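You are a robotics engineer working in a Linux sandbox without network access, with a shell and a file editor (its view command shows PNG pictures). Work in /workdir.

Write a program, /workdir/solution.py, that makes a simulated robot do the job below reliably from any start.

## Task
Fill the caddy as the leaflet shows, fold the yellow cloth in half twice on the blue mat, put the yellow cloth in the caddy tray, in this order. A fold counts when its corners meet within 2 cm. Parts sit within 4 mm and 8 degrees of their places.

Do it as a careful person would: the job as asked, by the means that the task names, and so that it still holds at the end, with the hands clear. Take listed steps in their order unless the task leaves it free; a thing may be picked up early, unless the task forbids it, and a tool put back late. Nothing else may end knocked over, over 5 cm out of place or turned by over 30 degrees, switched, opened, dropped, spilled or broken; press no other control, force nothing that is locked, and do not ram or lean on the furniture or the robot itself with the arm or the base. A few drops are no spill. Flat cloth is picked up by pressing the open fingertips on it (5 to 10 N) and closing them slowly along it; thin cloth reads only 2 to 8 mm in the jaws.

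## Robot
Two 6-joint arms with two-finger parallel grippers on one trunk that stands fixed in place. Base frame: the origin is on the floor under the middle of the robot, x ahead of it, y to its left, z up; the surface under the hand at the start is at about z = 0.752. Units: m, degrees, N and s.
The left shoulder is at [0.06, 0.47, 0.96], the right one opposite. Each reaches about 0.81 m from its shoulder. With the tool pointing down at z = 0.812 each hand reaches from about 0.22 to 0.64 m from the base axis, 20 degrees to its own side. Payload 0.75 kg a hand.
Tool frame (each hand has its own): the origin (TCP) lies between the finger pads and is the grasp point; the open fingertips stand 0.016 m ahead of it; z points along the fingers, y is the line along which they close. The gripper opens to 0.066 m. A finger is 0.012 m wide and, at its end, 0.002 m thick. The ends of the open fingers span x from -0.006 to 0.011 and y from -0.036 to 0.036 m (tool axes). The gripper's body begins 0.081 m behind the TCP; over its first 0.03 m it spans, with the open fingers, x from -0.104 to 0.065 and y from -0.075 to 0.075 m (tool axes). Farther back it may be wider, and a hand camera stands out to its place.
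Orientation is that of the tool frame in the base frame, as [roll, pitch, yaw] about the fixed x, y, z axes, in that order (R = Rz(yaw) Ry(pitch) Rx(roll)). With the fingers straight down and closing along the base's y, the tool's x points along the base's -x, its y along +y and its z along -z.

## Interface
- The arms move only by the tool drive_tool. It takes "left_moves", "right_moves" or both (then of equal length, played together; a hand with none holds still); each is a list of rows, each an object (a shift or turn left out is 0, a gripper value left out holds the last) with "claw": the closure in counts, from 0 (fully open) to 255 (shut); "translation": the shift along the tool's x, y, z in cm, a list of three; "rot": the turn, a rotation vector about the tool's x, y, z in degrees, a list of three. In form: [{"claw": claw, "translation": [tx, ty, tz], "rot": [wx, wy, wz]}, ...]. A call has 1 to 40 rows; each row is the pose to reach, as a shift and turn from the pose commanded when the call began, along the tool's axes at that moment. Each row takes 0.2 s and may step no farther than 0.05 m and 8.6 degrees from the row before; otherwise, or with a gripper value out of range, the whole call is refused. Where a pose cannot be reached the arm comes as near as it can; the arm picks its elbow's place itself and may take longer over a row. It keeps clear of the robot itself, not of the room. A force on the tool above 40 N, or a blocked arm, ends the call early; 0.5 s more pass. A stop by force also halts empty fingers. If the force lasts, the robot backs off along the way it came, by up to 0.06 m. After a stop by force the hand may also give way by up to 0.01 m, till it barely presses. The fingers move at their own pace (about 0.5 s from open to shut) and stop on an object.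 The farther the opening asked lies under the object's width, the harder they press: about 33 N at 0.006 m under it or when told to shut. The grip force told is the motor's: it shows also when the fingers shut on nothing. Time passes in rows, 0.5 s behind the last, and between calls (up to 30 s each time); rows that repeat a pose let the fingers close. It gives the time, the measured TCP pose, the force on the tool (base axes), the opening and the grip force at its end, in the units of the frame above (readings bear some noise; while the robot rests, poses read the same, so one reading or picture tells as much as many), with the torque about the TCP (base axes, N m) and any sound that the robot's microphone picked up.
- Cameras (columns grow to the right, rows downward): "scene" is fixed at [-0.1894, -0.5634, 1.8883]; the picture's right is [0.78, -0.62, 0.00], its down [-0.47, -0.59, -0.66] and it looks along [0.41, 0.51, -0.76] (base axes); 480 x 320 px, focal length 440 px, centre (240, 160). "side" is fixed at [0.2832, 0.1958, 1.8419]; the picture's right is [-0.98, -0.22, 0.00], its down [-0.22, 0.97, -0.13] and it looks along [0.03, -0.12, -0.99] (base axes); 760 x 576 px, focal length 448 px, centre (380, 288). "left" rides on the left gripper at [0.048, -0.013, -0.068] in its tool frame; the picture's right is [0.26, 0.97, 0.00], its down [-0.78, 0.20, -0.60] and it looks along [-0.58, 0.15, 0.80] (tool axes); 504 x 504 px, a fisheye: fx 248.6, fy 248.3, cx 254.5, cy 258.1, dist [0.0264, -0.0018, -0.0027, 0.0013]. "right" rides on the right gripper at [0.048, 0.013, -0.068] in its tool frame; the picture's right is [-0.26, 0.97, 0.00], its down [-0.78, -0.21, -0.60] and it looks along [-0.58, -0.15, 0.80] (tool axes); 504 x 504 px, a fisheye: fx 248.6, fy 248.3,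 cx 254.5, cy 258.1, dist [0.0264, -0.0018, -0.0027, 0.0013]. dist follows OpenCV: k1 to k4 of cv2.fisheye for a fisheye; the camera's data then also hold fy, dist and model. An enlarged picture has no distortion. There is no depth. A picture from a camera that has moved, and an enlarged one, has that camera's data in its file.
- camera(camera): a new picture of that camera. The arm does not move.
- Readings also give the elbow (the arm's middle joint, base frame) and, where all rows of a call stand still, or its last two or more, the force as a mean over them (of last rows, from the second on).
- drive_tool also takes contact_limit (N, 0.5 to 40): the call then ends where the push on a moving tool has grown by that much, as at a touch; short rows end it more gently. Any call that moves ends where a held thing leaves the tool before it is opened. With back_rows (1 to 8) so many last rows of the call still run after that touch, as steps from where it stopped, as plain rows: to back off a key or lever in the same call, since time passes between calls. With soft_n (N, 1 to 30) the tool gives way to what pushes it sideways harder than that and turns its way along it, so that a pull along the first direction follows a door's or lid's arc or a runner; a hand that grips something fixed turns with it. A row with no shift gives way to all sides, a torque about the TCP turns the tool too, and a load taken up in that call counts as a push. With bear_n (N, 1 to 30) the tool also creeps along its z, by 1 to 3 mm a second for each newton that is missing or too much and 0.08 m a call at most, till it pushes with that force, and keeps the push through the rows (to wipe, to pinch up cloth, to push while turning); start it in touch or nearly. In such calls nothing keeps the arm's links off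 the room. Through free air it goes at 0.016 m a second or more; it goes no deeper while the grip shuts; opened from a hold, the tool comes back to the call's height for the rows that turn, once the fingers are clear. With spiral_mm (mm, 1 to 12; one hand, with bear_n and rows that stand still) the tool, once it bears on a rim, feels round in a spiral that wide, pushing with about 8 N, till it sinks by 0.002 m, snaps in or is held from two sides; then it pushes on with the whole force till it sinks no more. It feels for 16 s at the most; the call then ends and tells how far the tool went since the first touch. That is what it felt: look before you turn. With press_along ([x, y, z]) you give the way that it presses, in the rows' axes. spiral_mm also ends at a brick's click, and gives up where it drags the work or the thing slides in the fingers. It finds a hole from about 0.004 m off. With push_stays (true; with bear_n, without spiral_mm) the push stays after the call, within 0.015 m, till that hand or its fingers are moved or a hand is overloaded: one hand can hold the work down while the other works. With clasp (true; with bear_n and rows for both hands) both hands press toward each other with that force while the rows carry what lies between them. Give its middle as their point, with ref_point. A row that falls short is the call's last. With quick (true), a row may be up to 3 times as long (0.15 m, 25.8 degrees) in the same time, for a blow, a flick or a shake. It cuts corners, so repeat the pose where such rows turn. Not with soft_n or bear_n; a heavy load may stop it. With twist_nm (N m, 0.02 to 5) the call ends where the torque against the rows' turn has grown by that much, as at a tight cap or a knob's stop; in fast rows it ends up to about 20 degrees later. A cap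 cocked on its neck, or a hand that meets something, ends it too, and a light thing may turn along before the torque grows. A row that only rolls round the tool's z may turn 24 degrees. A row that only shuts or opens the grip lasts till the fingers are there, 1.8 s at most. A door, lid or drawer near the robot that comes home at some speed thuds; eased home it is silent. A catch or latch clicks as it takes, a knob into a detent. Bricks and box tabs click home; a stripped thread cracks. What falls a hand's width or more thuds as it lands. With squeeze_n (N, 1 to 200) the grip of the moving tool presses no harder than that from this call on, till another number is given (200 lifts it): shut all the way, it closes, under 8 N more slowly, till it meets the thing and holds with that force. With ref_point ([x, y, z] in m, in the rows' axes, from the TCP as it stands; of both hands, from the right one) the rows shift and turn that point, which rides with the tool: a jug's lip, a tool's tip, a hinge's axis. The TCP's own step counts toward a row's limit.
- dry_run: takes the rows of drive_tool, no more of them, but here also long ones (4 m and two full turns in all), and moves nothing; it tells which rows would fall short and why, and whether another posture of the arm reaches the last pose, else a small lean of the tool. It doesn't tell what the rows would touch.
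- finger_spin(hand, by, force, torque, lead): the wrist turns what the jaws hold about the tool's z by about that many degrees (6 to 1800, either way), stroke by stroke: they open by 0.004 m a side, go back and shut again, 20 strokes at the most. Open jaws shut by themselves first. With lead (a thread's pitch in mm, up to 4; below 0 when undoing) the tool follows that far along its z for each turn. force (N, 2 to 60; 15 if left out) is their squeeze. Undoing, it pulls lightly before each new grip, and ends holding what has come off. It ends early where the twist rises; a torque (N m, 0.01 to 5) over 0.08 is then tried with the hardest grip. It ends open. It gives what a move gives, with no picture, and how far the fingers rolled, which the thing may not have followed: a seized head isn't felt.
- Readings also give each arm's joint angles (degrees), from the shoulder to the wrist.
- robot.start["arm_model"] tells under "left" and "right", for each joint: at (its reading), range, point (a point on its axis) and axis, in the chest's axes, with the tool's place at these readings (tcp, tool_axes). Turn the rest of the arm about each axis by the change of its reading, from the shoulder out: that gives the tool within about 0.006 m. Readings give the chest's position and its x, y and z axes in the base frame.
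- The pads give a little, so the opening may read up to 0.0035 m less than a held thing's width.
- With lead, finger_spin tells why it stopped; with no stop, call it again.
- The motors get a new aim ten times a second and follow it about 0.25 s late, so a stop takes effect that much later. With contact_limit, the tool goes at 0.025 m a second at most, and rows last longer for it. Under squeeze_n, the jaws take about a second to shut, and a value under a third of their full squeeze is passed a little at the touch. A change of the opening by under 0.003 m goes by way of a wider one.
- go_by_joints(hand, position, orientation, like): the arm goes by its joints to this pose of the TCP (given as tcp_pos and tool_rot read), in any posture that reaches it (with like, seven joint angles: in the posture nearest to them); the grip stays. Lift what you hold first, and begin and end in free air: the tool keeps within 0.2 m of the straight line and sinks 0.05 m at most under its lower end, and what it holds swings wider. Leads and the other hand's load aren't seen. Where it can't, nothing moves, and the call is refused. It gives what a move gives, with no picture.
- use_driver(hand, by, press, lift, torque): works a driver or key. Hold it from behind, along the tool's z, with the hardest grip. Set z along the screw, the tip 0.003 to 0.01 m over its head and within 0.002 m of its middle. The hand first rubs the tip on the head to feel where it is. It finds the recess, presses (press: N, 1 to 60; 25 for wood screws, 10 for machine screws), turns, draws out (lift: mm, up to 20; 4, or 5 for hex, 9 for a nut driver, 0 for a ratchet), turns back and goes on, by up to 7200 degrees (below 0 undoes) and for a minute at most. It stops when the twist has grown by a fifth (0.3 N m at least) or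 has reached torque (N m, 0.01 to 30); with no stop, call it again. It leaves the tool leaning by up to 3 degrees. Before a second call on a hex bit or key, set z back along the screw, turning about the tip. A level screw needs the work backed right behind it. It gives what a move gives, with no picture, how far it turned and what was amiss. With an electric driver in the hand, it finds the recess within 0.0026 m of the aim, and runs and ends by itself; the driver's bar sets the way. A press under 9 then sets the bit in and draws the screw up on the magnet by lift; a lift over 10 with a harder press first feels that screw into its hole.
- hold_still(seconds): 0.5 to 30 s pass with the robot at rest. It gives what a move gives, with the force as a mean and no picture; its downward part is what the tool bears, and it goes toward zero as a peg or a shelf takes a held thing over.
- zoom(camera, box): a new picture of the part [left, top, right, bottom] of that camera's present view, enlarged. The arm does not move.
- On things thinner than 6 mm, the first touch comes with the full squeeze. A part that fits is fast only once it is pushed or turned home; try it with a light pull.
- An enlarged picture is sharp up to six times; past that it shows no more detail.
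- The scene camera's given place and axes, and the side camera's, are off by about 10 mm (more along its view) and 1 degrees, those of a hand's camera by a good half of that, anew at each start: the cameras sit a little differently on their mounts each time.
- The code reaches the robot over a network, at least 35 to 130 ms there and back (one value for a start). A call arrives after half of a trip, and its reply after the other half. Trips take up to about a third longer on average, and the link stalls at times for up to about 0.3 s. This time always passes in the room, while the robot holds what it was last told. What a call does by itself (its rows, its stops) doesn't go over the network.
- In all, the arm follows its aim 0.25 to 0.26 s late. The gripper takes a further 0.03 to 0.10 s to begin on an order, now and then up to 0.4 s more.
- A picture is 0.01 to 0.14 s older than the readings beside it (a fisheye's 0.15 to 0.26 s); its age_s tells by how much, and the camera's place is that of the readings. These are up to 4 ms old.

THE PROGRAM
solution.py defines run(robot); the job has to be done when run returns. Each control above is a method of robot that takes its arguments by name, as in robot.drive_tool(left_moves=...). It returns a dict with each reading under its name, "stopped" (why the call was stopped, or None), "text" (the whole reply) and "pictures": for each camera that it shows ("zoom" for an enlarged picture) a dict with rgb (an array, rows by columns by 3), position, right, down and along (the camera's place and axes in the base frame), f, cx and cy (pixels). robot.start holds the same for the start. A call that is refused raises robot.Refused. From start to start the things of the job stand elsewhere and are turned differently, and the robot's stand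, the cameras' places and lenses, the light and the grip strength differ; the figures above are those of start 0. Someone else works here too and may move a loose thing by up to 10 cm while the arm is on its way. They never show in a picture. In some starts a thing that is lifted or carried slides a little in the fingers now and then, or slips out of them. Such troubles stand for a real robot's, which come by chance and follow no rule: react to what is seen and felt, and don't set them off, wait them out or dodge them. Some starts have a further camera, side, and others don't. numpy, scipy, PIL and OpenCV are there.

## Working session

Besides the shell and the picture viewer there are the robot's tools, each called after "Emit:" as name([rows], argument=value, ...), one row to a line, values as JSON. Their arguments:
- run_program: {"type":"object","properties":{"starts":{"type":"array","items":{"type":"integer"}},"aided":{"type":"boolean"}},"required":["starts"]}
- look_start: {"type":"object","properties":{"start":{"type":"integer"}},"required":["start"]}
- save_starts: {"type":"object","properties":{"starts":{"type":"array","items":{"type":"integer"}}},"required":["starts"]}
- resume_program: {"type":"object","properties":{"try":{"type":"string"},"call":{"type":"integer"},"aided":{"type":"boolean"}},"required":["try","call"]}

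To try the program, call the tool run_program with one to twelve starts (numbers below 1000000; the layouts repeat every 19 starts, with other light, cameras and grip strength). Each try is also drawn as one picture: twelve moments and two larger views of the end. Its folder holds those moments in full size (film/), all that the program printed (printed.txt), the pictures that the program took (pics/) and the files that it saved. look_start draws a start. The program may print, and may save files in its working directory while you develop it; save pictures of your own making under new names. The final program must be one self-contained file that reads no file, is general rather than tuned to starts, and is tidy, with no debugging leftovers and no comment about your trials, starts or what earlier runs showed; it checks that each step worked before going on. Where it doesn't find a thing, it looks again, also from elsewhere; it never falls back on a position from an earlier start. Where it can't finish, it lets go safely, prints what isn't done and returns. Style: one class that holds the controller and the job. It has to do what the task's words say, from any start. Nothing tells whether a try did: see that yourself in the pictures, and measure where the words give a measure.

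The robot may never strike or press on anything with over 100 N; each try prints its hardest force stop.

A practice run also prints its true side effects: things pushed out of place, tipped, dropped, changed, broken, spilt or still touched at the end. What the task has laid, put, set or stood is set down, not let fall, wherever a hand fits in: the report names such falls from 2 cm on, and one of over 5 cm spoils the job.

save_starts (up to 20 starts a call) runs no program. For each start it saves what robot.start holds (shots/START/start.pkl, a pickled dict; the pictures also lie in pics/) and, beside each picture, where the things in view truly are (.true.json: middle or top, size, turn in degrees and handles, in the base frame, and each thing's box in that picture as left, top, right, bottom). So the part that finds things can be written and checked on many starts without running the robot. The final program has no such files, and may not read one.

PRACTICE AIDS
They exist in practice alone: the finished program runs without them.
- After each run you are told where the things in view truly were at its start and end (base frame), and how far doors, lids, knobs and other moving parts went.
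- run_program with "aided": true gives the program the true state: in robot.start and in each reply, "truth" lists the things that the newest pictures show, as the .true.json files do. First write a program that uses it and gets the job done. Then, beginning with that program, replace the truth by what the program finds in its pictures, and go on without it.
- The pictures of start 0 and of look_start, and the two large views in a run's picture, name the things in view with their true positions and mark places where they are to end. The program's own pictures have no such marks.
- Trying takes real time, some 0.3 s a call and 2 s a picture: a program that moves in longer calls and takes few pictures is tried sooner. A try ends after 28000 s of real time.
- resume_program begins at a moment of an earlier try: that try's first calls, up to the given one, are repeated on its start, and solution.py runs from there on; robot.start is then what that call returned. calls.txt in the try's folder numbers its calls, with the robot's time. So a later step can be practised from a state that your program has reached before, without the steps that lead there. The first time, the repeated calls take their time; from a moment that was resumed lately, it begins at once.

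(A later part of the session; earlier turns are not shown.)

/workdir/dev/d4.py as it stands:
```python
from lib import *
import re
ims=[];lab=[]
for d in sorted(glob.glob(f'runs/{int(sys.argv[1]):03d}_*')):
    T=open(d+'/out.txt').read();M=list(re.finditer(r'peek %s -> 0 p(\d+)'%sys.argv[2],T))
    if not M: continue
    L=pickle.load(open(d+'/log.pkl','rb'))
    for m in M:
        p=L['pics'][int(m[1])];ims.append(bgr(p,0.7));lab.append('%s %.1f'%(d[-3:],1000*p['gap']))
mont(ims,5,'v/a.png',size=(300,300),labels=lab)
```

Emit:
run_program(starts=[296,297,298,299,300,301,302,303,304,305,306,307], aided=true)

```text
start 296: the program ran to its end; ended at 816 s after 505 calls; force stops 0; side effects: none; picture: runs/050_start296/film.png
truly, at the start (base frame, m): screen mist bottle middle [0.392, 0.364, 0.806], turned -75.0 degrees; dusting brush middle [0.398, 0.25, 0.796], turned 111.0 degrees; swab box middle [0.37, 0.425, 0.79], turned -139.0 degrees; lens pen middle [0.278, 0.266, 0.796], turned -86.0 degrees; dropper bottle middle [0.353, 0.07, 0.795], turned -131.0 degrees; yellow cloth middle [0.509, 0.315, 0.771], its own corners [[0.427, 0.397, 0.751], [0.447, 0.278, 0.751], [0.562, 0.233, 0.751], [0.518, 0.426, 0.756]], 24% lying open; blue mat top [0.42, -0.01, 0.752], turned -90.0 degrees; caddy tray top [0.355, -0.32, 0.754], turned -90.0 degrees; cleaning caddy middle [0.383, -0.32, 0.767], turned -90.0 degrees
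truly, at the end (base frame, m): screen mist bottle middle [0.485, -0.244, 0.81], turned -138.0 degrees; dusting brush middle [0.483, -0.288, 0.8], turned 80.0 degrees; swab box middle [0.481, -0.328, 0.794], turned 178.0 degrees; lens pen middle [0.48, -0.366, 0.8], turned -71.0 degrees; dropper bottle middle [0.478, -0.401, 0.797], turned -119.0 degrees; yellow cloth middle [0.351, -0.304, 0.758], its own corners [[0.292, -0.241, 0.755], [0.292, -0.22, 0.757], [0.295, -0.217, 0.768], [0.296, -0.235, 0.755]], 28% lying open; blue mat top [0.42, -0.01, 0.752], turned -90.0 degrees; caddy tray top [0.355, -0.315, 0.754], turned -92.0 degrees; cleaning caddy middle [0.383, -0.316, 0.767], turned -92.0 degrees

start 297: the program ran to its end; ended at 815 s after 466 calls; force stops 0; side effects: none; picture: runs/050_start297/film.png
truly, at the start (base frame, m): screen mist bottle middle [0.416, 0.317, 0.806], turned -24.0 degrees; dusting brush middle [0.297, 0.366, 0.796], turned 112.0 degrees; swab box middle [0.29, 0.263, 0.79], turned 45.0 degrees; lens pen middle [0.397, 0.414, 0.796], turned -84.0 degrees; dropper bottle middle [0.339, 0.253, 0.793], turned -88.0 degrees; yellow cloth middle [0.555, 0.346, 0.768], its own corners [[0.446, 0.407, 0.751], [0.489, 0.307, 0.751], [0.615, 0.236, 0.751], [0.535, 0.402, 0.789]], 30% lying open; blue mat top [0.47, 0.04, 0.752], turned -90.0 degrees; caddy tray top [0.405, -0.27, 0.754], turned -90.0 degrees; cleaning caddy middle [0.433, -0.27, 0.767], turned -90.0 degrees
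truly, at the end (base frame, m): screen mist bottle middle [0.532, -0.194, 0.81], turned -83.0 degrees; dusting brush middle [0.534, -0.236, 0.8], turned 74.0 degrees; swab box middle [0.534, -0.278, 0.794], turned 1.0 degrees; lens pen middle [0.532, -0.315, 0.8], turned -98.0 degrees; dropper bottle middle [0.533, -0.35, 0.797], turned -60.0 degrees; yellow cloth middle [0.487, 0.121, 0.761], its own corners [[0.457, 0.223, 0.777], [0.433, 0.165, 0.753], [0.466, -0.067, 0.766], [0.384, 0.082, 0.753]], 33% lying open; blue mat top [0.47, 0.04, 0.752], turned -90.0 degrees; caddy tray top [0.405, -0.27, 0.754], turned -90.0 degrees; cleaning caddy middle [0.433, -0.27, 0.767], turned -90.0 degrees; leaflet middle [0.87, 0.011, 0.883], turned -105.0 degrees

start 298: the program ran to its end; ended at 880 s after 485 calls; force stops 0; side effects: none; picture: runs/050_start298/film.png
truly, at the start (base frame, m): screen mist bottle middle [0.331, 0.254, 0.806], turned 138.0 degrees; dusting brush middle [0.508, 0.267, 0.796], turned 159.0 degrees; swab box middle [0.498, 0.455, 0.79], turned 104.0 degrees; lens pen middle [0.394, 0.408, 0.796], turned -72.0 degrees; dropper bottle middle [0.303, 0.373, 0.793], turned 66.0 degrees; yellow cloth middle [0.566, 0.36, 0.768], its own corners [[0.461, 0.435, 0.751], [0.49, 0.326, 0.751], [0.638, 0.261, 0.751], [0.625, 0.441, 0.751]], 28% lying open; blue mat top [0.47, 0.04, 0.752], turned -90.0 degrees; caddy tray top [0.405, -0.27, 0.754], turned -90.0 degrees; cleaning caddy middle [0.433, -0.27, 0.767], turned -90.0 degrees
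truly, at the end (base frame, m): screen mist bottle middle [0.533, -0.194, 0.81], turned 93.0 degrees; dusting brush middle [0.532, -0.237, 0.8], turned 158.0 degrees; swab box middle [0.532, -0.279, 0.794], turned 0.0 degrees; lens pen middle [0.532, -0.316, 0.8], turned -87.0 degrees; dropper bottle middle [0.533, -0.351, 0.797], turned 51.0 degrees; yellow cloth middle [0.391, 0.029, 0.769], its own corners [[0.385, 0.009, 0.759], [0.411, -0.045, 0.755], [0.385, 0.145, 0.774], [0.402, -0.054, 0.753]], 21% lying open; blue mat top [0.47, 0.04, 0.752], turned -90.0 degrees; caddy tray top [0.405, -0.27, 0.754], turned -90.0 degrees; cleaning caddy middle [0.433, -0.27, 0.767], turned -90.0 degrees; leaflet middle [0.833, 0.02, 0.883], turned -97.0 degrees

start 299: the program ran to its end; ended at 826 s after 459 calls; force stops 0; side effects: none; picture: runs/050_start299/film.png
truly, at the start (base frame, m): screen mist bottle middle [0.414, 0.453, 0.806], turned 158.0 degrees; dusting brush middle [0.274, 0.271, 0.796], turned -173.0 degrees; swab box middle [0.436, 0.187, 0.792], turned 39.0 degrees; lens pen middle [0.461, 0.359, 0.796], turned -87.0 degrees; dropper bottle middle [0.318, 0.34, 0.793], turned 135.0 degrees; yellow cloth middle [0.582, 0.351, 0.767], its own corners [[0.47, 0.416, 0.751], [0.478, 0.312, 0.751], [0.663, 0.249, 0.751], [0.667, 0.454, 0.751]], 38% lying open; blue mat top [0.47, 0.04, 0.752], turned -90.0 degrees; caddy tray top [0.405, -0.27, 0.754], turned -90.0 degrees; cleaning caddy middle [0.433, -0.27, 0.767], turned -90.0 degrees
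truly, at the end (base frame, m): screen mist bottle middle [0.533, -0.194, 0.81], turned 66.0 degrees; dusting brush middle [0.532, -0.237, 0.8], turned -155.0 degrees; swab box middle [0.532, -0.278, 0.794], turned 0.0 degrees; lens pen middle [0.531, -0.315, 0.8], turned -98.0 degrees; dropper bottle middle [0.532, -0.35, 0.797], turned 107.0 degrees; yellow cloth middle [0.429, 0.06, 0.758], its own corners [[0.337, 0.231, 0.772], [0.318, 0.021, 0.767], [0.541, -0.113, 0.756], [0.378, 0.015, 0.754]], 41% lying open; blue mat top [0.47, 0.04, 0.752], turned -90.0 degrees; caddy tray top [0.404, -0.269, 0.754], turned -90.0 degrees; cleaning caddy middle [0.432, -0.269, 0.767], turned -90.0 degrees

start 300: the program ran to its end; ended at 704 s after 431 calls; force stops 0; side effects: none; picture: runs/050_start300/film.png
truly, at the start (base frame, m): screen mist bottle middle [0.462, 0.282, 0.806], turned -56.0 degrees; dusting brush middle [0.377, 0.288, 0.796], turned -118.0 degrees; swab box middle [0.307, 0.398, 0.79], turned -170.0 degrees; lens pen middle [0.401, 0.347, 0.796], turned -97.0 degrees; dropper bottle middle [0.45, 0.367, 0.793], turned -108.0 degrees; yellow cloth middle [0.582, 0.351, 0.767], its own corners [[0.47, 0.416, 0.751], [0.478, 0.311, 0.751], [0.663, 0.248, 0.751], [0.667, 0.454, 0.751]], 38% lying open; blue mat top [0.47, 0.04, 0.752], turned -90.0 degrees; caddy tray top [0.405, -0.27, 0.754], turned -90.0 degrees; cleaning caddy middle [0.433, -0.27, 0.767], turned -90.0 degrees
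truly, at the end (base frame, m): screen mist bottle middle [0.532, -0.195, 0.81], turned -122.0 degrees; dusting brush middle [0.532, -0.238, 0.8], turned -105.0 degrees; swab box middle [0.533, -0.28, 0.794], turned 91.0 degrees; lens pen middle [0.533, -0.316, 0.8], turned -113.0 degrees; dropper bottle middle [0.532, -0.35, 0.797], turned -136.0 degrees; yellow cloth middle [0.408, -0.268, 0.758], its own corners [[0.339, -0.2, 0.755], [0.341, -0.2, 0.765], [0.342, -0.188, 0.759], [0.344, -0.189, 0.755]], 26% lying open; blue mat top [0.47, 0.04, 0.752], turned -90.0 degrees; caddy tray top [0.405, -0.272, 0.754], turned -89.0 degrees; cleaning caddy middle [0.433, -0.272, 0.767], turned -89.0 degrees

start 301: the program ran to its end; ended at 690 s after 423 calls; force stops 0; side effects: none; picture: runs/050_start301/film.png
truly, at the start (base frame, m): screen mist bottle middle [0.283, 0.348, 0.806], turned -101.0 degrees; dusting brush middle [0.416, 0.439, 0.796], turned 74.0 degrees; swab box middle [0.348, 0.409, 0.79], turned 115.0 degrees; lens pen middle [0.417, 0.339, 0.796], turned -67.0 degrees; dropper bottle middle [0.428, 0.259, 0.793], turned 25.0 degrees; yellow cloth middle [0.582, 0.351, 0.767], its own corners [[0.47, 0.416, 0.751], [0.478, 0.311, 0.751], [0.663, 0.248, 0.751], [0.667, 0.454, 0.751]], 38% lying open; blue mat top [0.47, 0.04, 0.752], turned -90.0 degrees; caddy tray top [0.405, -0.27, 0.754], turned -90.0 degrees; cleaning caddy middle [0.433, -0.27, 0.767], turned -90.0 degrees
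truly, at the end (base frame, m): screen mist bottle middle [0.533, -0.194, 0.81], turned -161.0 degrees; dusting brush middle [0.533, -0.237, 0.8], turned 28.0 degrees; swab box middle [0.532, -0.279, 0.794], turned 0.0 degrees; lens pen middle [0.532, -0.315, 0.8], turned -82.0 degrees; dropper bottle middle [0.532, -0.35, 0.797], turned -5.0 degrees; yellow cloth middle [0.402, -0.261, 0.758], its own corners [[0.339, -0.185, 0.755], [0.341, -0.187, 0.764], [0.342, -0.177, 0.76], [0.341, -0.183, 0.755]], 26% lying open; blue mat top [0.47, 0.04, 0.752], turned -90.0 degrees; caddy tray top [0.405, -0.27, 0.754], turned -90.0 degrees; cleaning caddy middle [0.433, -0.27, 0.767], turned -90.0 degrees

start 302: the program ran to its end; ended at 910 s after 505 calls; force stops 0; side effects: none; picture: runs/050_start302/film.png
truly, at the start (base frame, m): screen mist bottle middle [0.468, 0.25, 0.806], turned 37.0 degrees; dusting brush middle [0.417, 0.419, 0.796], turned -74.0 degrees; swab box middle [0.405, 0.296, 0.79], turned -64.0 degrees; lens pen middle [0.269, 0.305, 0.796], turned -76.0 degrees; dropper bottle middle [0.401, 0.344, 0.793], turned -160.0 degrees; yellow cloth middle [0.582, 0.351, 0.767], its own corners [[0.47, 0.416, 0.751], [0.478, 0.312, 0.751], [0.663, 0.249, 0.751], [0.667, 0.454, 0.751]], 38% lying open; blue mat top [0.47, 0.04, 0.752], turned -90.0 degrees; caddy tray top [0.405, -0.27, 0.754], turned -90.0 degrees; cleaning caddy middle [0.433, -0.27, 0.767], turned -90.0 degrees; leaflet middle [0.783, -0.06, 0.883], turned -95.0 degrees
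truly, at the end (base frame, m): screen mist bottle middle [0.532, -0.194, 0.81], turned -26.0 degrees; dusting brush middle [0.534, -0.237, 0.8], turned -120.0 degrees; swab box middle [0.532, -0.277, 0.794], turned -89.0 degrees; lens pen middle [0.533, -0.316, 0.8], turned -61.0 degrees; dropper bottle middle [0.532, -0.35, 0.797], turned 171.0 degrees; yellow cloth middle [0.405, 0.0, 0.774], its own corners [[0.36, 0.133, 0.761], [0.442, 0.039, 0.753], [0.406, -0.101, 0.753], [0.41, 0.04, 0.756]], 25% lying open; blue mat top [0.47, 0.04, 0.752], turned -90.0 degrees; caddy tray top [0.405, -0.27, 0.754], turned -90.0 degrees; cleaning caddy middle [0.433, -0.27, 0.767], turned -90.0 degrees; leaflet middle [0.783, -0.06, 0.883], turned -95.0 degrees

start 303: the program ran to its end; ended at 870 s after 498 calls; force stops 0; side effects: none; picture: runs/050_start303/film.png
truly, at the start (base frame, m): screen mist bottle middle [0.467, 0.236, 0.808], turned 46.0 degrees; dusting brush middle [0.317, 0.398, 0.796], turned 86.0 degrees; swab box middle [0.289, 0.506, 0.79], turned 117.0 degrees; lens pen middle [0.34, 0.5, 0.796], turned -83.0 degrees; dropper bottle middle [0.372, 0.375, 0.793], turned -39.0 degrees; yellow cloth middle [0.508, 0.421, 0.769], its own corners [[0.395, 0.459, 0.757], [0.431, 0.383, 0.751], [0.56, 0.335, 0.751], [0.571, 0.525, 0.751]], 34% lying open; blue mat top [0.42, 0.09, 0.752], turned -90.0 degrees; caddy tray top [0.355, -0.22, 0.754], turned -90.0 degrees; cleaning caddy middle [0.383, -0.22, 0.767], turned -90.0 degrees
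truly, at the end (base frame, m): screen mist bottle middle [0.483, -0.143, 0.81], turned 2.0 degrees; dusting brush middle [0.482, -0.188, 0.8], turned 41.0 degrees; swab box middle [0.482, -0.229, 0.794], turned 0.0 degrees; lens pen middle [0.482, -0.265, 0.8], turned -112.0 degrees; dropper bottle middle [0.483, -0.3, 0.797], turned -69.0 degrees; yellow cloth middle [0.343, 0.068, 0.766], its own corners [[0.39, -0.011, 0.759], [0.324, 0.05, 0.757], [0.333, 0.212, 0.764], [0.302, 0.036, 0.753]], 27% lying open; blue mat top [0.42, 0.09, 0.752], turned -90.0 degrees; caddy tray top [0.355, -0.22, 0.754], turned -90.0 degrees; cleaning caddy middle [0.383, -0.22, 0.767], turned -90.0 degrees; leaflet middle [0.793, 0.108, 0.883], turned -85.0 degrees

start 304: the program ran to its end; ended at 835 s after 460 calls; force stops 0; side effects: none; picture: runs/050_start304/film.png
truly, at the start (base frame, m): screen mist bottle middle [0.328, 0.282, 0.806], turned -40.0 degrees; dusting brush middle [0.457, 0.287, 0.796], turned 64.0 degrees; swab box middle [0.379, 0.444, 0.79], turned 41.0 degrees; lens pen middle [0.291, 0.385, 0.796], turned -103.0 degrees; dropper bottle middle [0.282, 0.342, 0.793], turned -98.0 degrees; yellow cloth middle [0.582, 0.351, 0.767], its own corners [[0.47, 0.416, 0.751], [0.478, 0.311, 0.751], [0.663, 0.248, 0.751], [0.667, 0.454, 0.751]], 38% lying open; blue mat top [0.47, 0.04, 0.752], turned -90.0 degrees; caddy tray top [0.405, -0.27, 0.754], turned -90.0 degrees; cleaning caddy middle [0.433, -0.27, 0.767], turned -90.0 degrees
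truly, at the end (base frame, m): screen mist bottle middle [0.533, -0.194, 0.81], turned -104.0 degrees; dusting brush middle [0.533, -0.237, 0.8], turned 34.0 degrees; swab box middle [0.533, -0.277, 0.794], turned -1.0 degrees; lens pen middle [0.533, -0.316, 0.8], turned -72.0 degrees; dropper bottle middle [0.534, -0.35, 0.797], turned -112.0 degrees; yellow cloth middle [0.477, 0.107, 0.765], its own corners [[0.34, 0.098, 0.765], [0.499, 0.265, 0.751], [0.384, 0.135, 0.755], [0.491, -0.033, 0.771]], 39% lying open; blue mat top [0.47, 0.04, 0.752], turned -90.0 degrees; caddy tray top [0.405, -0.27, 0.754], turned -90.0 degrees; cleaning caddy middle [0.433, -0.27, 0.767], turned -90.0 degrees; leaflet middle [0.843, 0.029, 0.883], turned -97.0 degrees

start 305: the program ran to its end; ended at 801 s after 488 calls; force stops 0; side effects: none; picture: runs/050_start305/film.png
truly, at the start (base frame, m): screen mist bottle middle [0.451, 0.296, 0.806], turned -11.0 degrees; dusting brush middle [0.399, 0.148, 0.798], turned -103.0 degrees; swab box middle [0.361, 0.344, 0.79], turned 110.0 degrees; lens pen middle [0.292, 0.3, 0.796], turned -77.0 degrees; dropper bottle middle [0.359, 0.263, 0.793], turned -81.0 degrees; yellow cloth middle [0.555, 0.356, 0.767], its own corners [[0.454, 0.421, 0.751], [0.464, 0.313, 0.751], [0.621, 0.26, 0.751], [0.624, 0.382, 0.805]], 30% lying open; blue mat top [0.47, 0.04, 0.752], turned -90.0 degrees; caddy tray top [0.405, -0.27, 0.754], turned -90.0 degrees; cleaning caddy middle [0.433, -0.27, 0.767], turned -90.0 degrees
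truly, at the end (base frame, m): screen mist bottle middle [0.533, -0.194, 0.81], turned -70.0 degrees; dusting brush middle [0.532, -0.238, 0.8], turned -100.0 degrees; swab box middle [0.532, -0.279, 0.794], turned 0.0 degrees; lens pen middle [0.533, -0.316, 0.8], turned -83.0 degrees; dropper bottle middle [0.532, -0.35, 0.797], turned -109.0 degrees; yellow cloth middle [0.397, -0.276, 0.758], its own corners [[0.331, -0.212, 0.755], [0.321, -0.214, 0.771], [0.32, -0.206, 0.755], [0.334, -0.209, 0.757]], 27% lying open; blue mat top [0.47, 0.04, 0.752], turned -90.0 degrees; caddy tray top [0.405, -0.271, 0.754], turned -90.0 degrees; cleaning caddy middle [0.433, -0.27, 0.767], turned -90.0 degrees

start 306: the program ran to its end; ended at 775 s after 466 calls; force stops 0; side effects: none; picture: runs/050_start306/film.png
truly, at the start (base frame, m): screen mist bottle middle [0.309, 0.08, 0.808], turned -50.0 degrees; dusting brush middle [0.448, 0.271, 0.796], turned 77.0 degrees; swab box middle [0.318, 0.345, 0.79], turned -116.0 degrees; lens pen middle [0.499, 0.448, 0.796], turned -114.0 degrees; dropper bottle middle [0.386, 0.315, 0.793], turned 125.0 degrees; yellow cloth middle [0.582, 0.351, 0.767], its own corners [[0.47, 0.416, 0.751], [0.478, 0.311, 0.751], [0.663, 0.248, 0.751], [0.667, 0.454, 0.751]], 38% lying open; blue mat top [0.47, 0.04, 0.752], turned -90.0 degrees; caddy tray top [0.405, -0.27, 0.754], turned -90.0 degrees; cleaning caddy middle [0.433, -0.27, 0.767], turned -90.0 degrees
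truly, at the end (base frame, m): screen mist bottle middle [0.531, -0.194, 0.81], turned -80.0 degrees; dusting brush middle [0.533, -0.237, 0.8], turned 48.0 degrees; swab box middle [0.533, -0.278, 0.794], turned -179.0 degrees; lens pen middle [0.532, -0.316, 0.8], turned -145.0 degrees; dropper bottle middle [0.534, -0.35, 0.797], turned 96.0 degrees; yellow cloth middle [0.391, -0.276, 0.758], its own corners [[0.319, -0.212, 0.755], [0.321, -0.21, 0.768], [0.319, -0.207, 0.758], [0.318, -0.209, 0.757]], 25% lying open; blue mat top [0.47, 0.04, 0.752], turned -90.0 degrees; caddy tray top [0.405, -0.27, 0.754], turned -90.0 degrees; cleaning caddy middle [0.433, -0.27, 0.767], turned -90.0 degrees

start 307: the program ran to its end; ended at 802 s after 475 calls; force stops 0; side effects: none; picture: runs/050_start307/film.png
truly, at the start (base frame, m): screen mist bottle middle [0.319, 0.275, 0.806], turned 108.0 degrees; dusting brush middle [0.279, 0.461, 0.796], turned -12.0 degrees; swab box middle [0.307, 0.341, 0.79], turned 126.0 degrees; lens pen middle [0.364, 0.424, 0.796], turned -70.0 degrees; dropper bottle middle [0.374, 0.321, 0.793], turned -69.0 degrees; yellow cloth middle [0.585, 0.385, 0.767], its own corners [[0.476, 0.425, 0.757], [0.505, 0.346, 0.751], [0.647, 0.308, 0.751], [0.627, 0.471, 0.769]], 32% lying open; blue mat top [0.47, 0.04, 0.752], turned -90.0 degrees; caddy tray top [0.405, -0.27, 0.754], turned -90.0 degrees; cleaning caddy middle [0.433, -0.27, 0.767], turned -90.0 degrees
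truly, at the end (base frame, m): screen mist bottle middle [0.532, -0.194, 0.81], turned 62.0 degrees; dusting brush middle [0.532, -0.238, 0.8], turned -57.0 degrees; swab box middle [0.532, -0.279, 0.794], turned 90.0 degrees; lens pen middle [0.532, -0.316, 0.8], turned -89.0 degrees; dropper bottle middle [0.532, -0.351, 0.797], turned -83.0 degrees; yellow cloth middle [0.404, -0.275, 0.759], its own corners [[0.341, -0.214, 0.755], [0.343, -0.205, 0.761], [0.342, -0.194, 0.766], [0.349, -0.214, 0.755]], 29% lying open; blue mat top [0.47, 0.04, 0.752], turned -90.0 degrees; caddy tray top [0.405, -0.271, 0.754], turned -90.0 degrees; cleaning caddy middle [0.433, -0.271, 0.767], turned -90.0 degrees
```

```bash
cd /workdir; cat > dev/s1.sh <<'E'
r=$1; shift
for s in "$@"; do echo "== $s"; awk '/VARIANT/{f=1} f' runs/${r}_start$s/out.txt | grep -v "peek\|shots\|  look\|^TIP\|  cloth\|stopped\|^REL _held\|^REL _side\|^REL _grip\|^  File\|^    \|REL draw_folded\|locate_caddy\|Traceback" | awk '/fold_once -> \(True/{f=1} f||/VARIANT/{print} /fetch/&&f{exit}' | sed "s/'tilt', //; s/'slip', .*//; s/np.False_/F/; s/np.True_/T/; s/\.0\b//g; s/ p[0-9]*$//; s/^ *[0-9.]* //; s/even_corner/ec/; s/REL //" | cut -c1-100 | paste -sd'|' | sed 's/|SHAPE/\nSHAPE/g'; done
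E
bash dev/s1.sh 050 296 300 301 305 306 307 297 298 299 302 303 304
```

```text
== 296
VARIANT 296 steep 0|fold_once -> (True, [([-139, 232], 104), ([-157, -43], 113)], 'held', [105, 93], [0.5, 0.5])
SHAPE True [283, 131, 302, 143] 13.3 [-84, 86]|one L (8,-1,3) R (-5,4,8)|SEEN l [6, -1] 4|ec left -> 11|one L (8,-1,3) R (-5,4,8)|SEEN r [0, 0] 2|stroke right -> [2, 11]|one L (8,-1,3) R (-7,10,4)|SEEN r [0, 6] 4|ec right -> 8|even_strip -> True|scoop left -> (True, [-98, -58], 81, 12, 0.0017, 28.8, |fold_again -> False|fold_again L (8,-1,3) R (-9,7,3)
SHAPE True [281, 131, 296, 143] 13 [-84, 88]|one L (8,-1,3) R (-9,7,3)|SEEN l [5, -1] 4|ec left -> 8|one L (8,-1,3) R (-9,7,3)|SEEN r [-1, 3] 0|ec right -> 6|even_strip -> True|scoop left -> (True, [-91, -51], 82, 13, 0.0021, 29, |BARED 0.00|fold_again -> True|fold_again (3,6,0) (-5,26,0) (9,21,4) max 26
SHAPE True [152, 146, 162, 135] 9.8 [-79, 181]|raw (3,6,0) (-5,26,0) (9,21,4) max 26|SEEN l [12, 7] 8|scoop left -> (True, [-77, 100], 88, 11, 0.0027, 28.9, |draw_in -> [4, 11]
SHAPE True [157, 143, 147, 132] 10.4 [-72, 123]|raw (5,3,0) (0,23,-2) (10,7,6) max 23|SEEN l [12, 17] 4|stroke left -> [-5, 14]|raw (4,5,0) (-2,31,-2) (-1,23,0) max 31|SEEN l [2, 7] 2|stroke left -> [6, -2]|raw (4,5,0) (-1,31,-2) (2,21,1) max 31|SEEN l [4, 8] 1|ec left -> 17|even_square -> (True, F, [0, 0])|scoop right -> (True, [-76, 48], 86, 12, 0.0095, 22.4, |stow -> None
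SHAPE True [166, 145, 162, 136] 5.8 [-66, -296]|raw (4,4,0) (1,26,19) (-2,15,10) max 32|SEEN r [2, 11] 0|stroke right -> [6, 12]|raw (5,5,0) (4,26,12) (0,20,2) max 28|SEEN r [0, 7] 1|ec right -> 14|even_square -> (True, F, [0, 1])|scoop right -> (True, [-75, -370], 84, 13, 0.0085, 26, |stow -> None
SHAPE True [161, 141, 164, 131] 11.5 [-67, -292]|raw (3,7,0) (2,26,12) (-1,20,2) max 28|SEEN r [0, 7] 0|stroke right -> [2, 3]|raw (4,6,0) (3,24,13) (0,21,2) max 27|SEEN r [0, 5] 0|ec right -> 6|even_square -> (True, F, [-0, 1])|end (4,6,0) (3,24,13) (0,21,2) max 27
== 300
VARIANT 300 steep 0|fold_once -> (True, [([-130, 224], 98), ([-151, -64], 108)], 'held', [104, 97], [0.3, 0.3])
SHAPE True [286, 143, 300, 141] 6.5 [-71, 77]|one L (8,-2,2) R (3,5,9)|SEEN l [2, -1] 2|ec left -> 7|one L (8,-2,2) R (3,5,9)|SEEN r [0, 4] 1|ec right -> 7|even_strip -> True|scoop left -> (True, [-85, -68], 87, 11, 0.0023, 33.2, |BARED 0.00|fold_again -> True|fold_again (9,-2,1) (0,7,12) (4,4,18) max 18
SHAPE True [149, 147, 144, 142] 3.4 [-65, 154]|raw (9,-2,1) (0,7,12) (4,4,18) max 18|SEEN l [4, 2] 2|scoop left -> (True, [-73, 81], 87, 11, 0.0079, 30.6, |draw_in -> [1, 4]
SHAPE True [152, 142, 143, 142] 4.5 [-55, 22]|raw (9,-3,1) (2,1,12) (-3,-12,14) max 19|SEEN l [-1, 13] 0|stroke left -> [5, 17]|raw (12,0,0) (0,13,4) (-1,8,10) max 18|SEEN l [0, 3] 1|ec left -> 13|even_square -> (True, F, [3, -0])|scoop right -> (True, [-73, -40], 80, 12, 0.0076, 29.5, |stow -> None
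SHAPE True [144, 145, 147, 134] 9.6 [-63, -311]|raw (3,6,0) (0,6,6) (-2,-8,10) max 17|SEEN r [-1, 13] 1|stroke right -> [5, 9]|raw (5,11,0) (3,12,4) (2,0,10) max 15|SEEN r [2, 10] 0|ec right -> 12|even_square -> (True, F, [1, 1])|end (5,11,0) (3,12,4) (2,0,10) max 15
== 301
VARIANT 301 steep 1|fold_once -> (True, [([-130, 218], 104), ([-151, -71], 101)], 'held', [104, 97], [0.3, 0.3])
SHAPE True [297, 142, 295, 132] 10 [-70, 74]|one L (6,0,2) R (2,5,6)|SEEN l [0, 0] 0|ec left -> 9|one L (6,0,2) R (2,5,6)|SEEN r [2, 2] 0|ec right -> 5|even_strip -> True|scoop left -> (True, [-87, -74], 87, 11, 0.0025, 33, |BARED 0.00|fold_again -> True|fold_again (6,-1,1) (5,17,13) (12,16,12) max 23
SHAPE True [152, 150, 150, 134] 4.8 [-65, 158]|raw (6,-1,1) (5,17,13) (12,16,12) max 23|SEEN l [7, 3] 4|scoop left -> (True, [-75, 83], 87, 12, 0.0083, 32.6, |draw_in -> [0, 8]
SHAPE True [152, 141, 146, 141] 4.6 [-56, 28]|raw (6,-1,1) (4,3,12) (7,-7,11) max 14|SEEN l [7, 12] 3|stroke left -> [-5, 12]|raw (2,2,0) (2,6,4) (-4,2,8) max 10|SEEN l [0, 4] 0|ec left -> 10|even_square -> (True, F, [0, 0])|scoop right -> (True, [-63, -40], 86, 11, 0.009, 24.5, |stow -> None
SHAPE True [153, 143, 147, 144] 4.9 [-64, -306]|raw (1,1,1) (1,2,6) (-4,-13,9) max 16|SEEN r [-2, 14] 0|stroke right -> [7, 12]|raw (2,2,0) (3,8,5) (2,-2,9) max 10|SEEN r [2, 10] 0|ec right -> 10|even_square -> (True, F, [0, 0])|end (2,2,0) (3,8,5) (2,-2,9) max 10
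== 305
VARIANT 305 steep 1|fold_once -> (True, [([-123, 226], 100), ([-155, -51], 114)], 'held', [104, 94], [0.5, 0.3])
SHAPE True [300, 135, 304, 139] 7.1 [-70, 80]|one L (6,8,18) R (4,7,9)|SEEN l [5, 0] 4|ec left -> 12|one L (6,8,18) R (4,7,9)|SEEN r [0, 9] 2|ec right -> 11|even_strip -> True|scoop left -> (True, [-88, -69], 83, 9, 0.0024, 23.3, |BARED 0.00|fold_again -> True|fold_again (2,7,0) (-5,23,0) (-4,15,15) max 23
SHAPE True [152, 146, 162, 134] 12.4 [-66, 171]|raw (2,7,0) (-5,23,0) (-4,15,15) max 23|SEEN l [3, 4] 1|scoop left -> (True, [-68, 91], 86, 11, 0.0029, 23.3, |draw_in -> [11, 6]
SHAPE True [149, 140, 152, 137] 13.8 [-69, 27]|raw (2,4,1) (-10,14,0) (-11,6,16) max 20|SEEN l [0, 5] 0|stroke left -> [12, 8]|raw (10,10,0) (0,22,0) (-1,15,16) max 22|SEEN l [0, 2] 1|ec left -> 12|even_square -> (True, F, [0, 0])|scoop right -> (True, [-63, -43], 89, 12, 0.0033, 23.1, |stow -> None
SHAPE True [147, 146, 148, 140] 9.4 [-71, -316]|raw (4,3,2) (-8,6,0) (-8,-3,17) max 20|SEEN r [2, 5] 1|stroke right -> [0, 3]|raw (3,3,2) (-11,6,0) (-10,-2,16) max 19|SEEN r [2, 4] 1|ec right -> 6|even_square -> (True, F, [0, 0])|end (3,3,2) (-11,6,0) (-10,-2,16) max 19
== 306
VARIANT 306 steep 0|fold_once -> (True, [([-135, 211], 106), ([-149, -75], 123)], 'held', [105, 97], [0.3, 0.6])
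SHAPE True [295, 142, 298, 135] 4.1 [-74, 70]|one L (7,3,18) R (2,4,10)|SEEN l [7, -2] 4|stroke left -> [-7, -4]|one L (4,7,12) R (1,4,10)|SEEN l [2, 0] 0|ec left -> 8|one L (4,7,12) R (1,4,10)|SEEN r [0, 4] 0|ec right -> 6|even_strip -> True|scoop left -> (True, [-86, -79], 87, 13, 0.0024, 24.4, |BARED 0.00|fold_again -> True|fold_again (2,7,0) (3,16,0) (8,20,9) max 23
SHAPE True [149, 150, 149, 123] 10.6 [-75, 156]|raw (2,7,0) (3,16,0) (8,20,9) max 23|SEEN l [2, 0] 1|scoop left -> (True, [-76, 80], 89, 11, 0.0037, 33, |draw_in -> [0, 7]
SHAPE True [143, 143, 146, 145] 5.9 [-68, 13]|raw (2,8,4) (7,12,3) (13,6,13) max 19|SEEN l [7, 2] 2|stroke left -> [-6, 4]|raw (1,8,1) (2,16,1) (5,13,11) max 17|SEEN l [1, 0] 2|ec left -> 12|even_square -> (True, F, [0, 0])|scoop right -> (True, [-70, -52], 88, 12, 0.0037, 33, |stow -> None
SHAPE True [149, 140, 150, 147] 3 [-74, -319]|raw (1,2,2) (1,5,3) (5,1,13) max 14|SEEN r [4, 1] 1|stroke right -> [-2, -1]|raw (-1,3,2) (0,5,3) (2,2,13) max 13|SEEN r [2, 0] 1|ec right -> 7|even_square -> (True, F, [0, 0])|end (-1,3,2) (0,5,3) (2,2,13) max 13
== 307
VARIANT 307 steep 1|fold_once -> (True, [([-141, 178], 131), ([-135, -105], 102)], 'held', [91, 131], [1, 0.9])
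SHAPE True [294, 136, 309, 143] 7.4 [-77, 44]|one L (-11,5,8) R (8,14,2)|SEEN l [0, 0] 8|stroke left -> [14, -2]|one L (-3,5,11) R (8,15,2)|SEEN l [0, 1] 3|ec left -> 11|one L (-3,5,11) R (8,15,2)|SEEN r [3, -1] 9|stroke right -> [-4, 7]|one L (-3,5,11) R (2,21,2)|SEEN r [-1, 4] 7|ec right -> 7|even_strip -> True|scoop left -> (True, [-70, -105], 90, 19, 0.0024, 32.7, |BARED 0.00|fold_again -> True|fold_again (-6,4,1) (-2,20,8) (6,14,17) max 22
SHAPE True [166, 144, 151, 120] 17.3 [-84, 142]|raw (-6,4,1) (-2,20,8) (6,14,17) max 22|SEEN l [16, 23] 4|scoop left -> (True, [-74, 58], 101, 12, 0.003, 33.3, |draw_in -> [5, 13]
SHAPE True [163, 141, 145, 120] 17.7 [-74, 30]|raw (-8,1,0) (-3,10,11) (3,12,8) max 17|SEEN l [12, 18] 5|stroke left -> [-6, 12]|raw (-9,2,1) (-4,13,11) (-4,21,8) max 22|SEEN l [6, 10] 2|ec left -> 16|even_square -> (True, F, [0, 0])|scoop right -> (True, [-70, -43], 99, 11, 0.0035, 12.9, |stow -> None
SHAPE True [166, 144, 157, 119] 19.5 [-61, -310]|raw (-8,0,0) (-4,9,10) (-10,9,12) max 18|SEEN r [2, 16] 0|stroke right -> [7, 12]|raw (-8,0,0) (-6,9,6) (-7,20,11) max 23|SEEN r [13, -2] 0|ec right -> 15|even_square -> (True, F, [0, 0])|end (-8,0,0) (-6,9,6) (-7,20,11) max 23
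== 297
VARIANT 297 steep 1|fold_once -> (True, [([-128, 205], 106), ([-150, -67], 112)], 'held', [103, 97], [0.3, 0.7])
SHAPE True [297, 144, 305, 119] 16.1 [-73, 75]|one L (-1,13,5) R (7,5,10)|SEEN l [0, 0] 3|stroke left -> [-2, -14]|one L (-5,-5,12) R (7,5,10)|SEEN l [11, 2] 9|stroke left -> [-10, 10]|one L (-7,5,13) R (7,4,9)|SEEN l [0, 0] 6|ec left -> 13|one L (-7,5,13) R (7,4,9)|SEEN r [7, 4] 2|stroke right -> [-6, 3]|one L (-7,5,13) R (-2,7,8)|SEEN r [0, 6] 1|ec right -> 8|even_strip -> True|scoop left -> (True, [-88, -76], 88, 12, 0.0024, 25.7, |BARED 0.00|fold_again -> True|fold_again (0,19,0) (31,20,2) (11,21,37) max 43
SHAPE True [144, 150, 139, 128] 10.8 [-76, 152]|raw (0,19,0) (31,20,2) (11,21,37) max 43|SEEN l [9, -1] 4|scoop left -> (True, [-80, 81], 91, 11, 0.0088, 26.9, |draw_in -> [0, 3]
SHAPE True [147, 149, 145, 127] 6.6 [-70, 30]|raw (-1,-4,2) (18,-6,8) (-1,-23,35) max 41|SEEN l [3, 19] 4|stroke left -> [-1, 23]|raw (-3,6,0) (13,13,2) (-17,11,13) max 32|SEEN l [0, 0] 4|stroke left -> [13, -9]|raw (-2,7,0) (11,14,2) (-7,3,19) max 27|SEEN l [-4, 13] 2|ec left -> 23|even_square -> (False, None, [0, 0])|scoop left -> (True, [-102, 61], 41, 2, 0.0023, 33.1, |fetch -> None
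== 298
VARIANT 298 steep 0|fold_once -> (True, [([-151, 190], 100), ([-136, -99], 109)], 'held', [94, 133], [1, 0.3])
SHAPE True [289, 139, 308, 145] 8.3 [-83, 47]|one L (-13,-4,3) R (-9,8,0)|SEEN l [0, 0] 1|stroke left -> [12, 4]|one L (-4,-1,4) R (-9,8,0)|SEEN l [0, 0] 3|ec left -> 6|one L (-4,-1,4) R (-9,8,0)|SEEN r [0, 0] 4|stroke right -> [9, 7]|one L (-7,-2,5) R (-6,10,0)|SEEN r [0, 0] 5|stroke right -> [6, 6]|one L (-7,-2,5) R (-6,11,0)|SEEN r [0, 0] 5|stroke right -> [6, 6]|one L (-7,-2,5) R (-6,10,0)|SEEN r [0, 0] 5|ec right -> 9|even_strip -> True|scoop left -> (True, [-76, -101], 88, 17, 0.0024, 17.8, |BARED 1.00|fold_again -> False|fold_again L (-7,-3,5) R (10,25,2)
SHAPE True [288, 125, 307, 141] 17.2 [-81, 48]|one L (-7,-3,5) R (10,25,2)|SEEN l [0, 0] 2|ec left -> 3|one L (-7,-3,5) R (10,25,2)|SEEN r [-10, 19] 8|stroke right -> [11, -12]|one L (-31,-22,1) R (17,5,1)|SEEN r [-3, 4] 6|ec right -> 9|even_strip -> True|scoop left -> (True, [-65, -107], 89, 21, 0.0026, 24.2, |BARED 0.00|fold_again -> True|fold_again (-33,-23,2) (-31,0,9) (-35,-19,11) max 41
SHAPE True [152, 155, 131, 159] 19.3 [-97, 126]|raw (-33,-23,2) (-31,0,9) (-35,-19,11) max 41|SEEN l [0, 21] 4|scoop left -> (True, [-96, 50], 99, 11, 0.0092, 24.1, |draw_in -> [1, 11]
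SHAPE True [152, 153, 131, 160] 18.7 [-86, 44]|raw (-34,-22,2) (-31,1,11) (-41,-34,6) max 53|SEEN l [-4, 34] 6|stroke left -> [3, 32]|raw (-34,-22,0) (-30,12,9) (-41,-5,3) max 41|SEEN l [-1, 17] 7|ec left -> 21|even_square -> (False, None, [0, 0])|scoop left -> (True, [-151, 82], 39, 1, 0.0023, 24.4, |fetch -> None
== 299
VARIANT 299 steep 1|fold_once -> (True, [([-136, 219], 105), ([-151, -63], 117)], 'held', [105, 96], [0.4, 0.4])
SHAPE True [298, 140, 298, 131] 9.1 [-73, 78]|one L (6,3,0) R (-2,4,0)|SEEN l [1, 0] 2|ec left -> 10|one L (6,3,0) R (-2,4,0)|SEEN r [0, 4] 0|ec right -> 7|even_strip -> True|scoop left -> (True, [-84, -70], 88, 13, 0.0026, 32.7, |BARED 0.00|fold_again -> True|fold_again (5,3,0) (22,27,0) (29,24,2) max 37
SHAPE False [155, 148, 152, 105] 16.2 [-70, 166]|scoop left -> (False, [-113, 207], 56, 3, 0, 25.8, |scoop left -> (True, [-98, 206], 57, 2, 0.0046, 33, |fetch -> None
== 302
VARIANT 302 steep 0|fold_once -> (True, [([-150, 168], 118), ([-137, -100], 100)], 'held', [102, 133], [0.9, 1])
SHAPE True [290, 133, 300, 145] 8.1 [-79, 37]|one L (-10,1,7) R (5,-3,8)|SEEN l [0, 0] 2|ec left -> 12|one L (-10,1,7) R (5,-3,8)|SEEN r [4, -1] 8|stroke right -> [-5, 14]|one L (-10,1,7) R (-5,15,8)|SEEN r [-2, 10] 10|ec right -> 13|even_strip -> True|scoop left -> (True, [-77, -108], 87, 17, 0.0029, 16.5, |BARED 0.00|fold_again -> True|fold_again (-10,3,-1) (-16,3,5) (-13,5,20) max 24
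SHAPE True [144, 149, 131, 154] 22.7 [-86, 116]|raw (-10,3,-1) (-16,3,5) (-13,5,20) max 24|SEEN l [1, 1] 3|scoop left -> (True, [-86, 47], 95, 12, 0.0032, 21, |draw_in -> [5, 2]
SHAPE True [136, 140, 130, 153] 17.8 [-69, 16]|raw (-9,-1,0) (-15,-7,6) (-10,-5,21) max 23|SEEN l [1, 3] 2|stroke left -> [5, 9]|raw (-9,-1,0) (-11,-8,0) (-14,7,14) max 21|SEEN l [0, 0] 1|stroke left -> [7, -4]|raw (-9,-1,0) (-15,-3,-1) (-10,3,15) max 18|SEEN l [7, 2] 4|ec left -> 13|stroke left -> [1, -26]|raw (-5,-3,0) (-11,-8,-2) (-7,-4,13) max 16|SEEN l [7, 3] 1|stroke left -> [4, 2]|raw (-5,-3,0) (-10,-8,-2) (-10,0,11) max 15|SEEN l [6, 1] 0|stroke left -> [5, -3]|raw (-5,-2,1) (-11,-7,-2) (-8,-4,12) max 15|SEEN l [8, 2] 2|ec left -> 14|stroke left -> [0, -16]|even_square -> (False, F, [17, -12])|scoop left -> (True, [-118, 57], 39, 2, 0.0034, 5.4, |fetch -> None
== 303
VARIANT 303 steep 1|fold_once -> (True, [([-140, 140], 125), ([-137, -141], 103)], 'held', [105, 134], [1, 0.7])
SHAPE True [293, 140, 309, 142] 9.2 [-74, 4]|one L (-9,2,0) R (-9,10,-1)|SEEN l [0, 0] 1|stroke left -> [9, -5]|one L (-2,-2,1) R (-9,10,-1)|SEEN l [0, 1] 4|ec left -> 8|one L (-2,-2,1) R (-9,10,-1)|SEEN r [0, 0] 3|stroke right -> [6, 6]|one L (-2,-2,1) R (-6,14,-2)|SEEN r [-2, 3] 5|ec right -> 7|even_strip -> True|scoop left -> (True, [-69, -145], 90, 15, 0.0019, 20, |BARED 1.00|fold_again -> False|fold_again L (-3,-1,1) R (13,21,0)
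SHAPE True [288, 124, 307, 136] 15.4 [-73, 4]|one L (-3,-1,1) R (13,21,0)|SEEN l [0, 0] 4|ec left -> 3|one L (-3,-1,1) R (13,21,0)|SEEN r [0, 14] 12|stroke right -> [0, -8]|one L (-5,-1,0) R (7,12,2)|SEEN r [-3, 7] 5|stroke right -> [8, -1]|one L (-5,-2,0) R (-3,9,-1)|SEEN r [0, 0] 5|stroke right -> [5, 9]|one L (-5,-2,0) R (-4,12,-1)|SEEN r [0, 0] 6|ec right -> 8|even_strip -> True|scoop left -> (True, [-64, -140], 89, 15, 0.0028, 20.4, |BARED 0.00|fold_again -> True|fold_again (-8,-2,0) (-3,-11,5) (2,4,16) max 19
SHAPE True [144, 150, 155, 128] 10.1 [-77, 86]|raw (-8,-2,0) (-3,-11,5) (2,4,16) max 19|SEEN l [12, -3] 2|scoop left -> (True, [-82, 11], 91, 12, 0.0101, 15.4, |draw_in -> [3, 3]
SHAPE True [140, 149, 145, 145] 8.3 [-73, 24]|raw (-11,0,0) (-5,-10,11) (-1,-10,20) max 24|SEEN l [13, 11] 3|stroke left -> [-10, 15]|raw (-11,0,0) (-17,6,2) (-18,10,12) max 23|SEEN l [0, 5] 3|stroke left -> [9, -5]|raw (-11,0,0) (-17,6,3) (-15,5,11) max 19|SEEN l [0, 11] 4|ec left -> 20|even_square -> (False, None, [0, 0])|scoop left -> (True, [-134, 58], 37, 2, 0.0023, 20.4, |fetch -> None
== 304
VARIANT 304 steep 0|fold_once -> (True, [([-151, 186], 105), ([-153, -94], 83)], 'held', [124, 118], [1.1, 0.8])
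SHAPE False [287, 101, 193, 171] 44.1 [-91, 22]|scoop left -> (True, [-129, 119], 44, 3, 0.0043, 33.4, |fetch -> None
```

```bash
cd /workdir && python3 dev/d4.py 050 whole2
```

```text
(no output)
```

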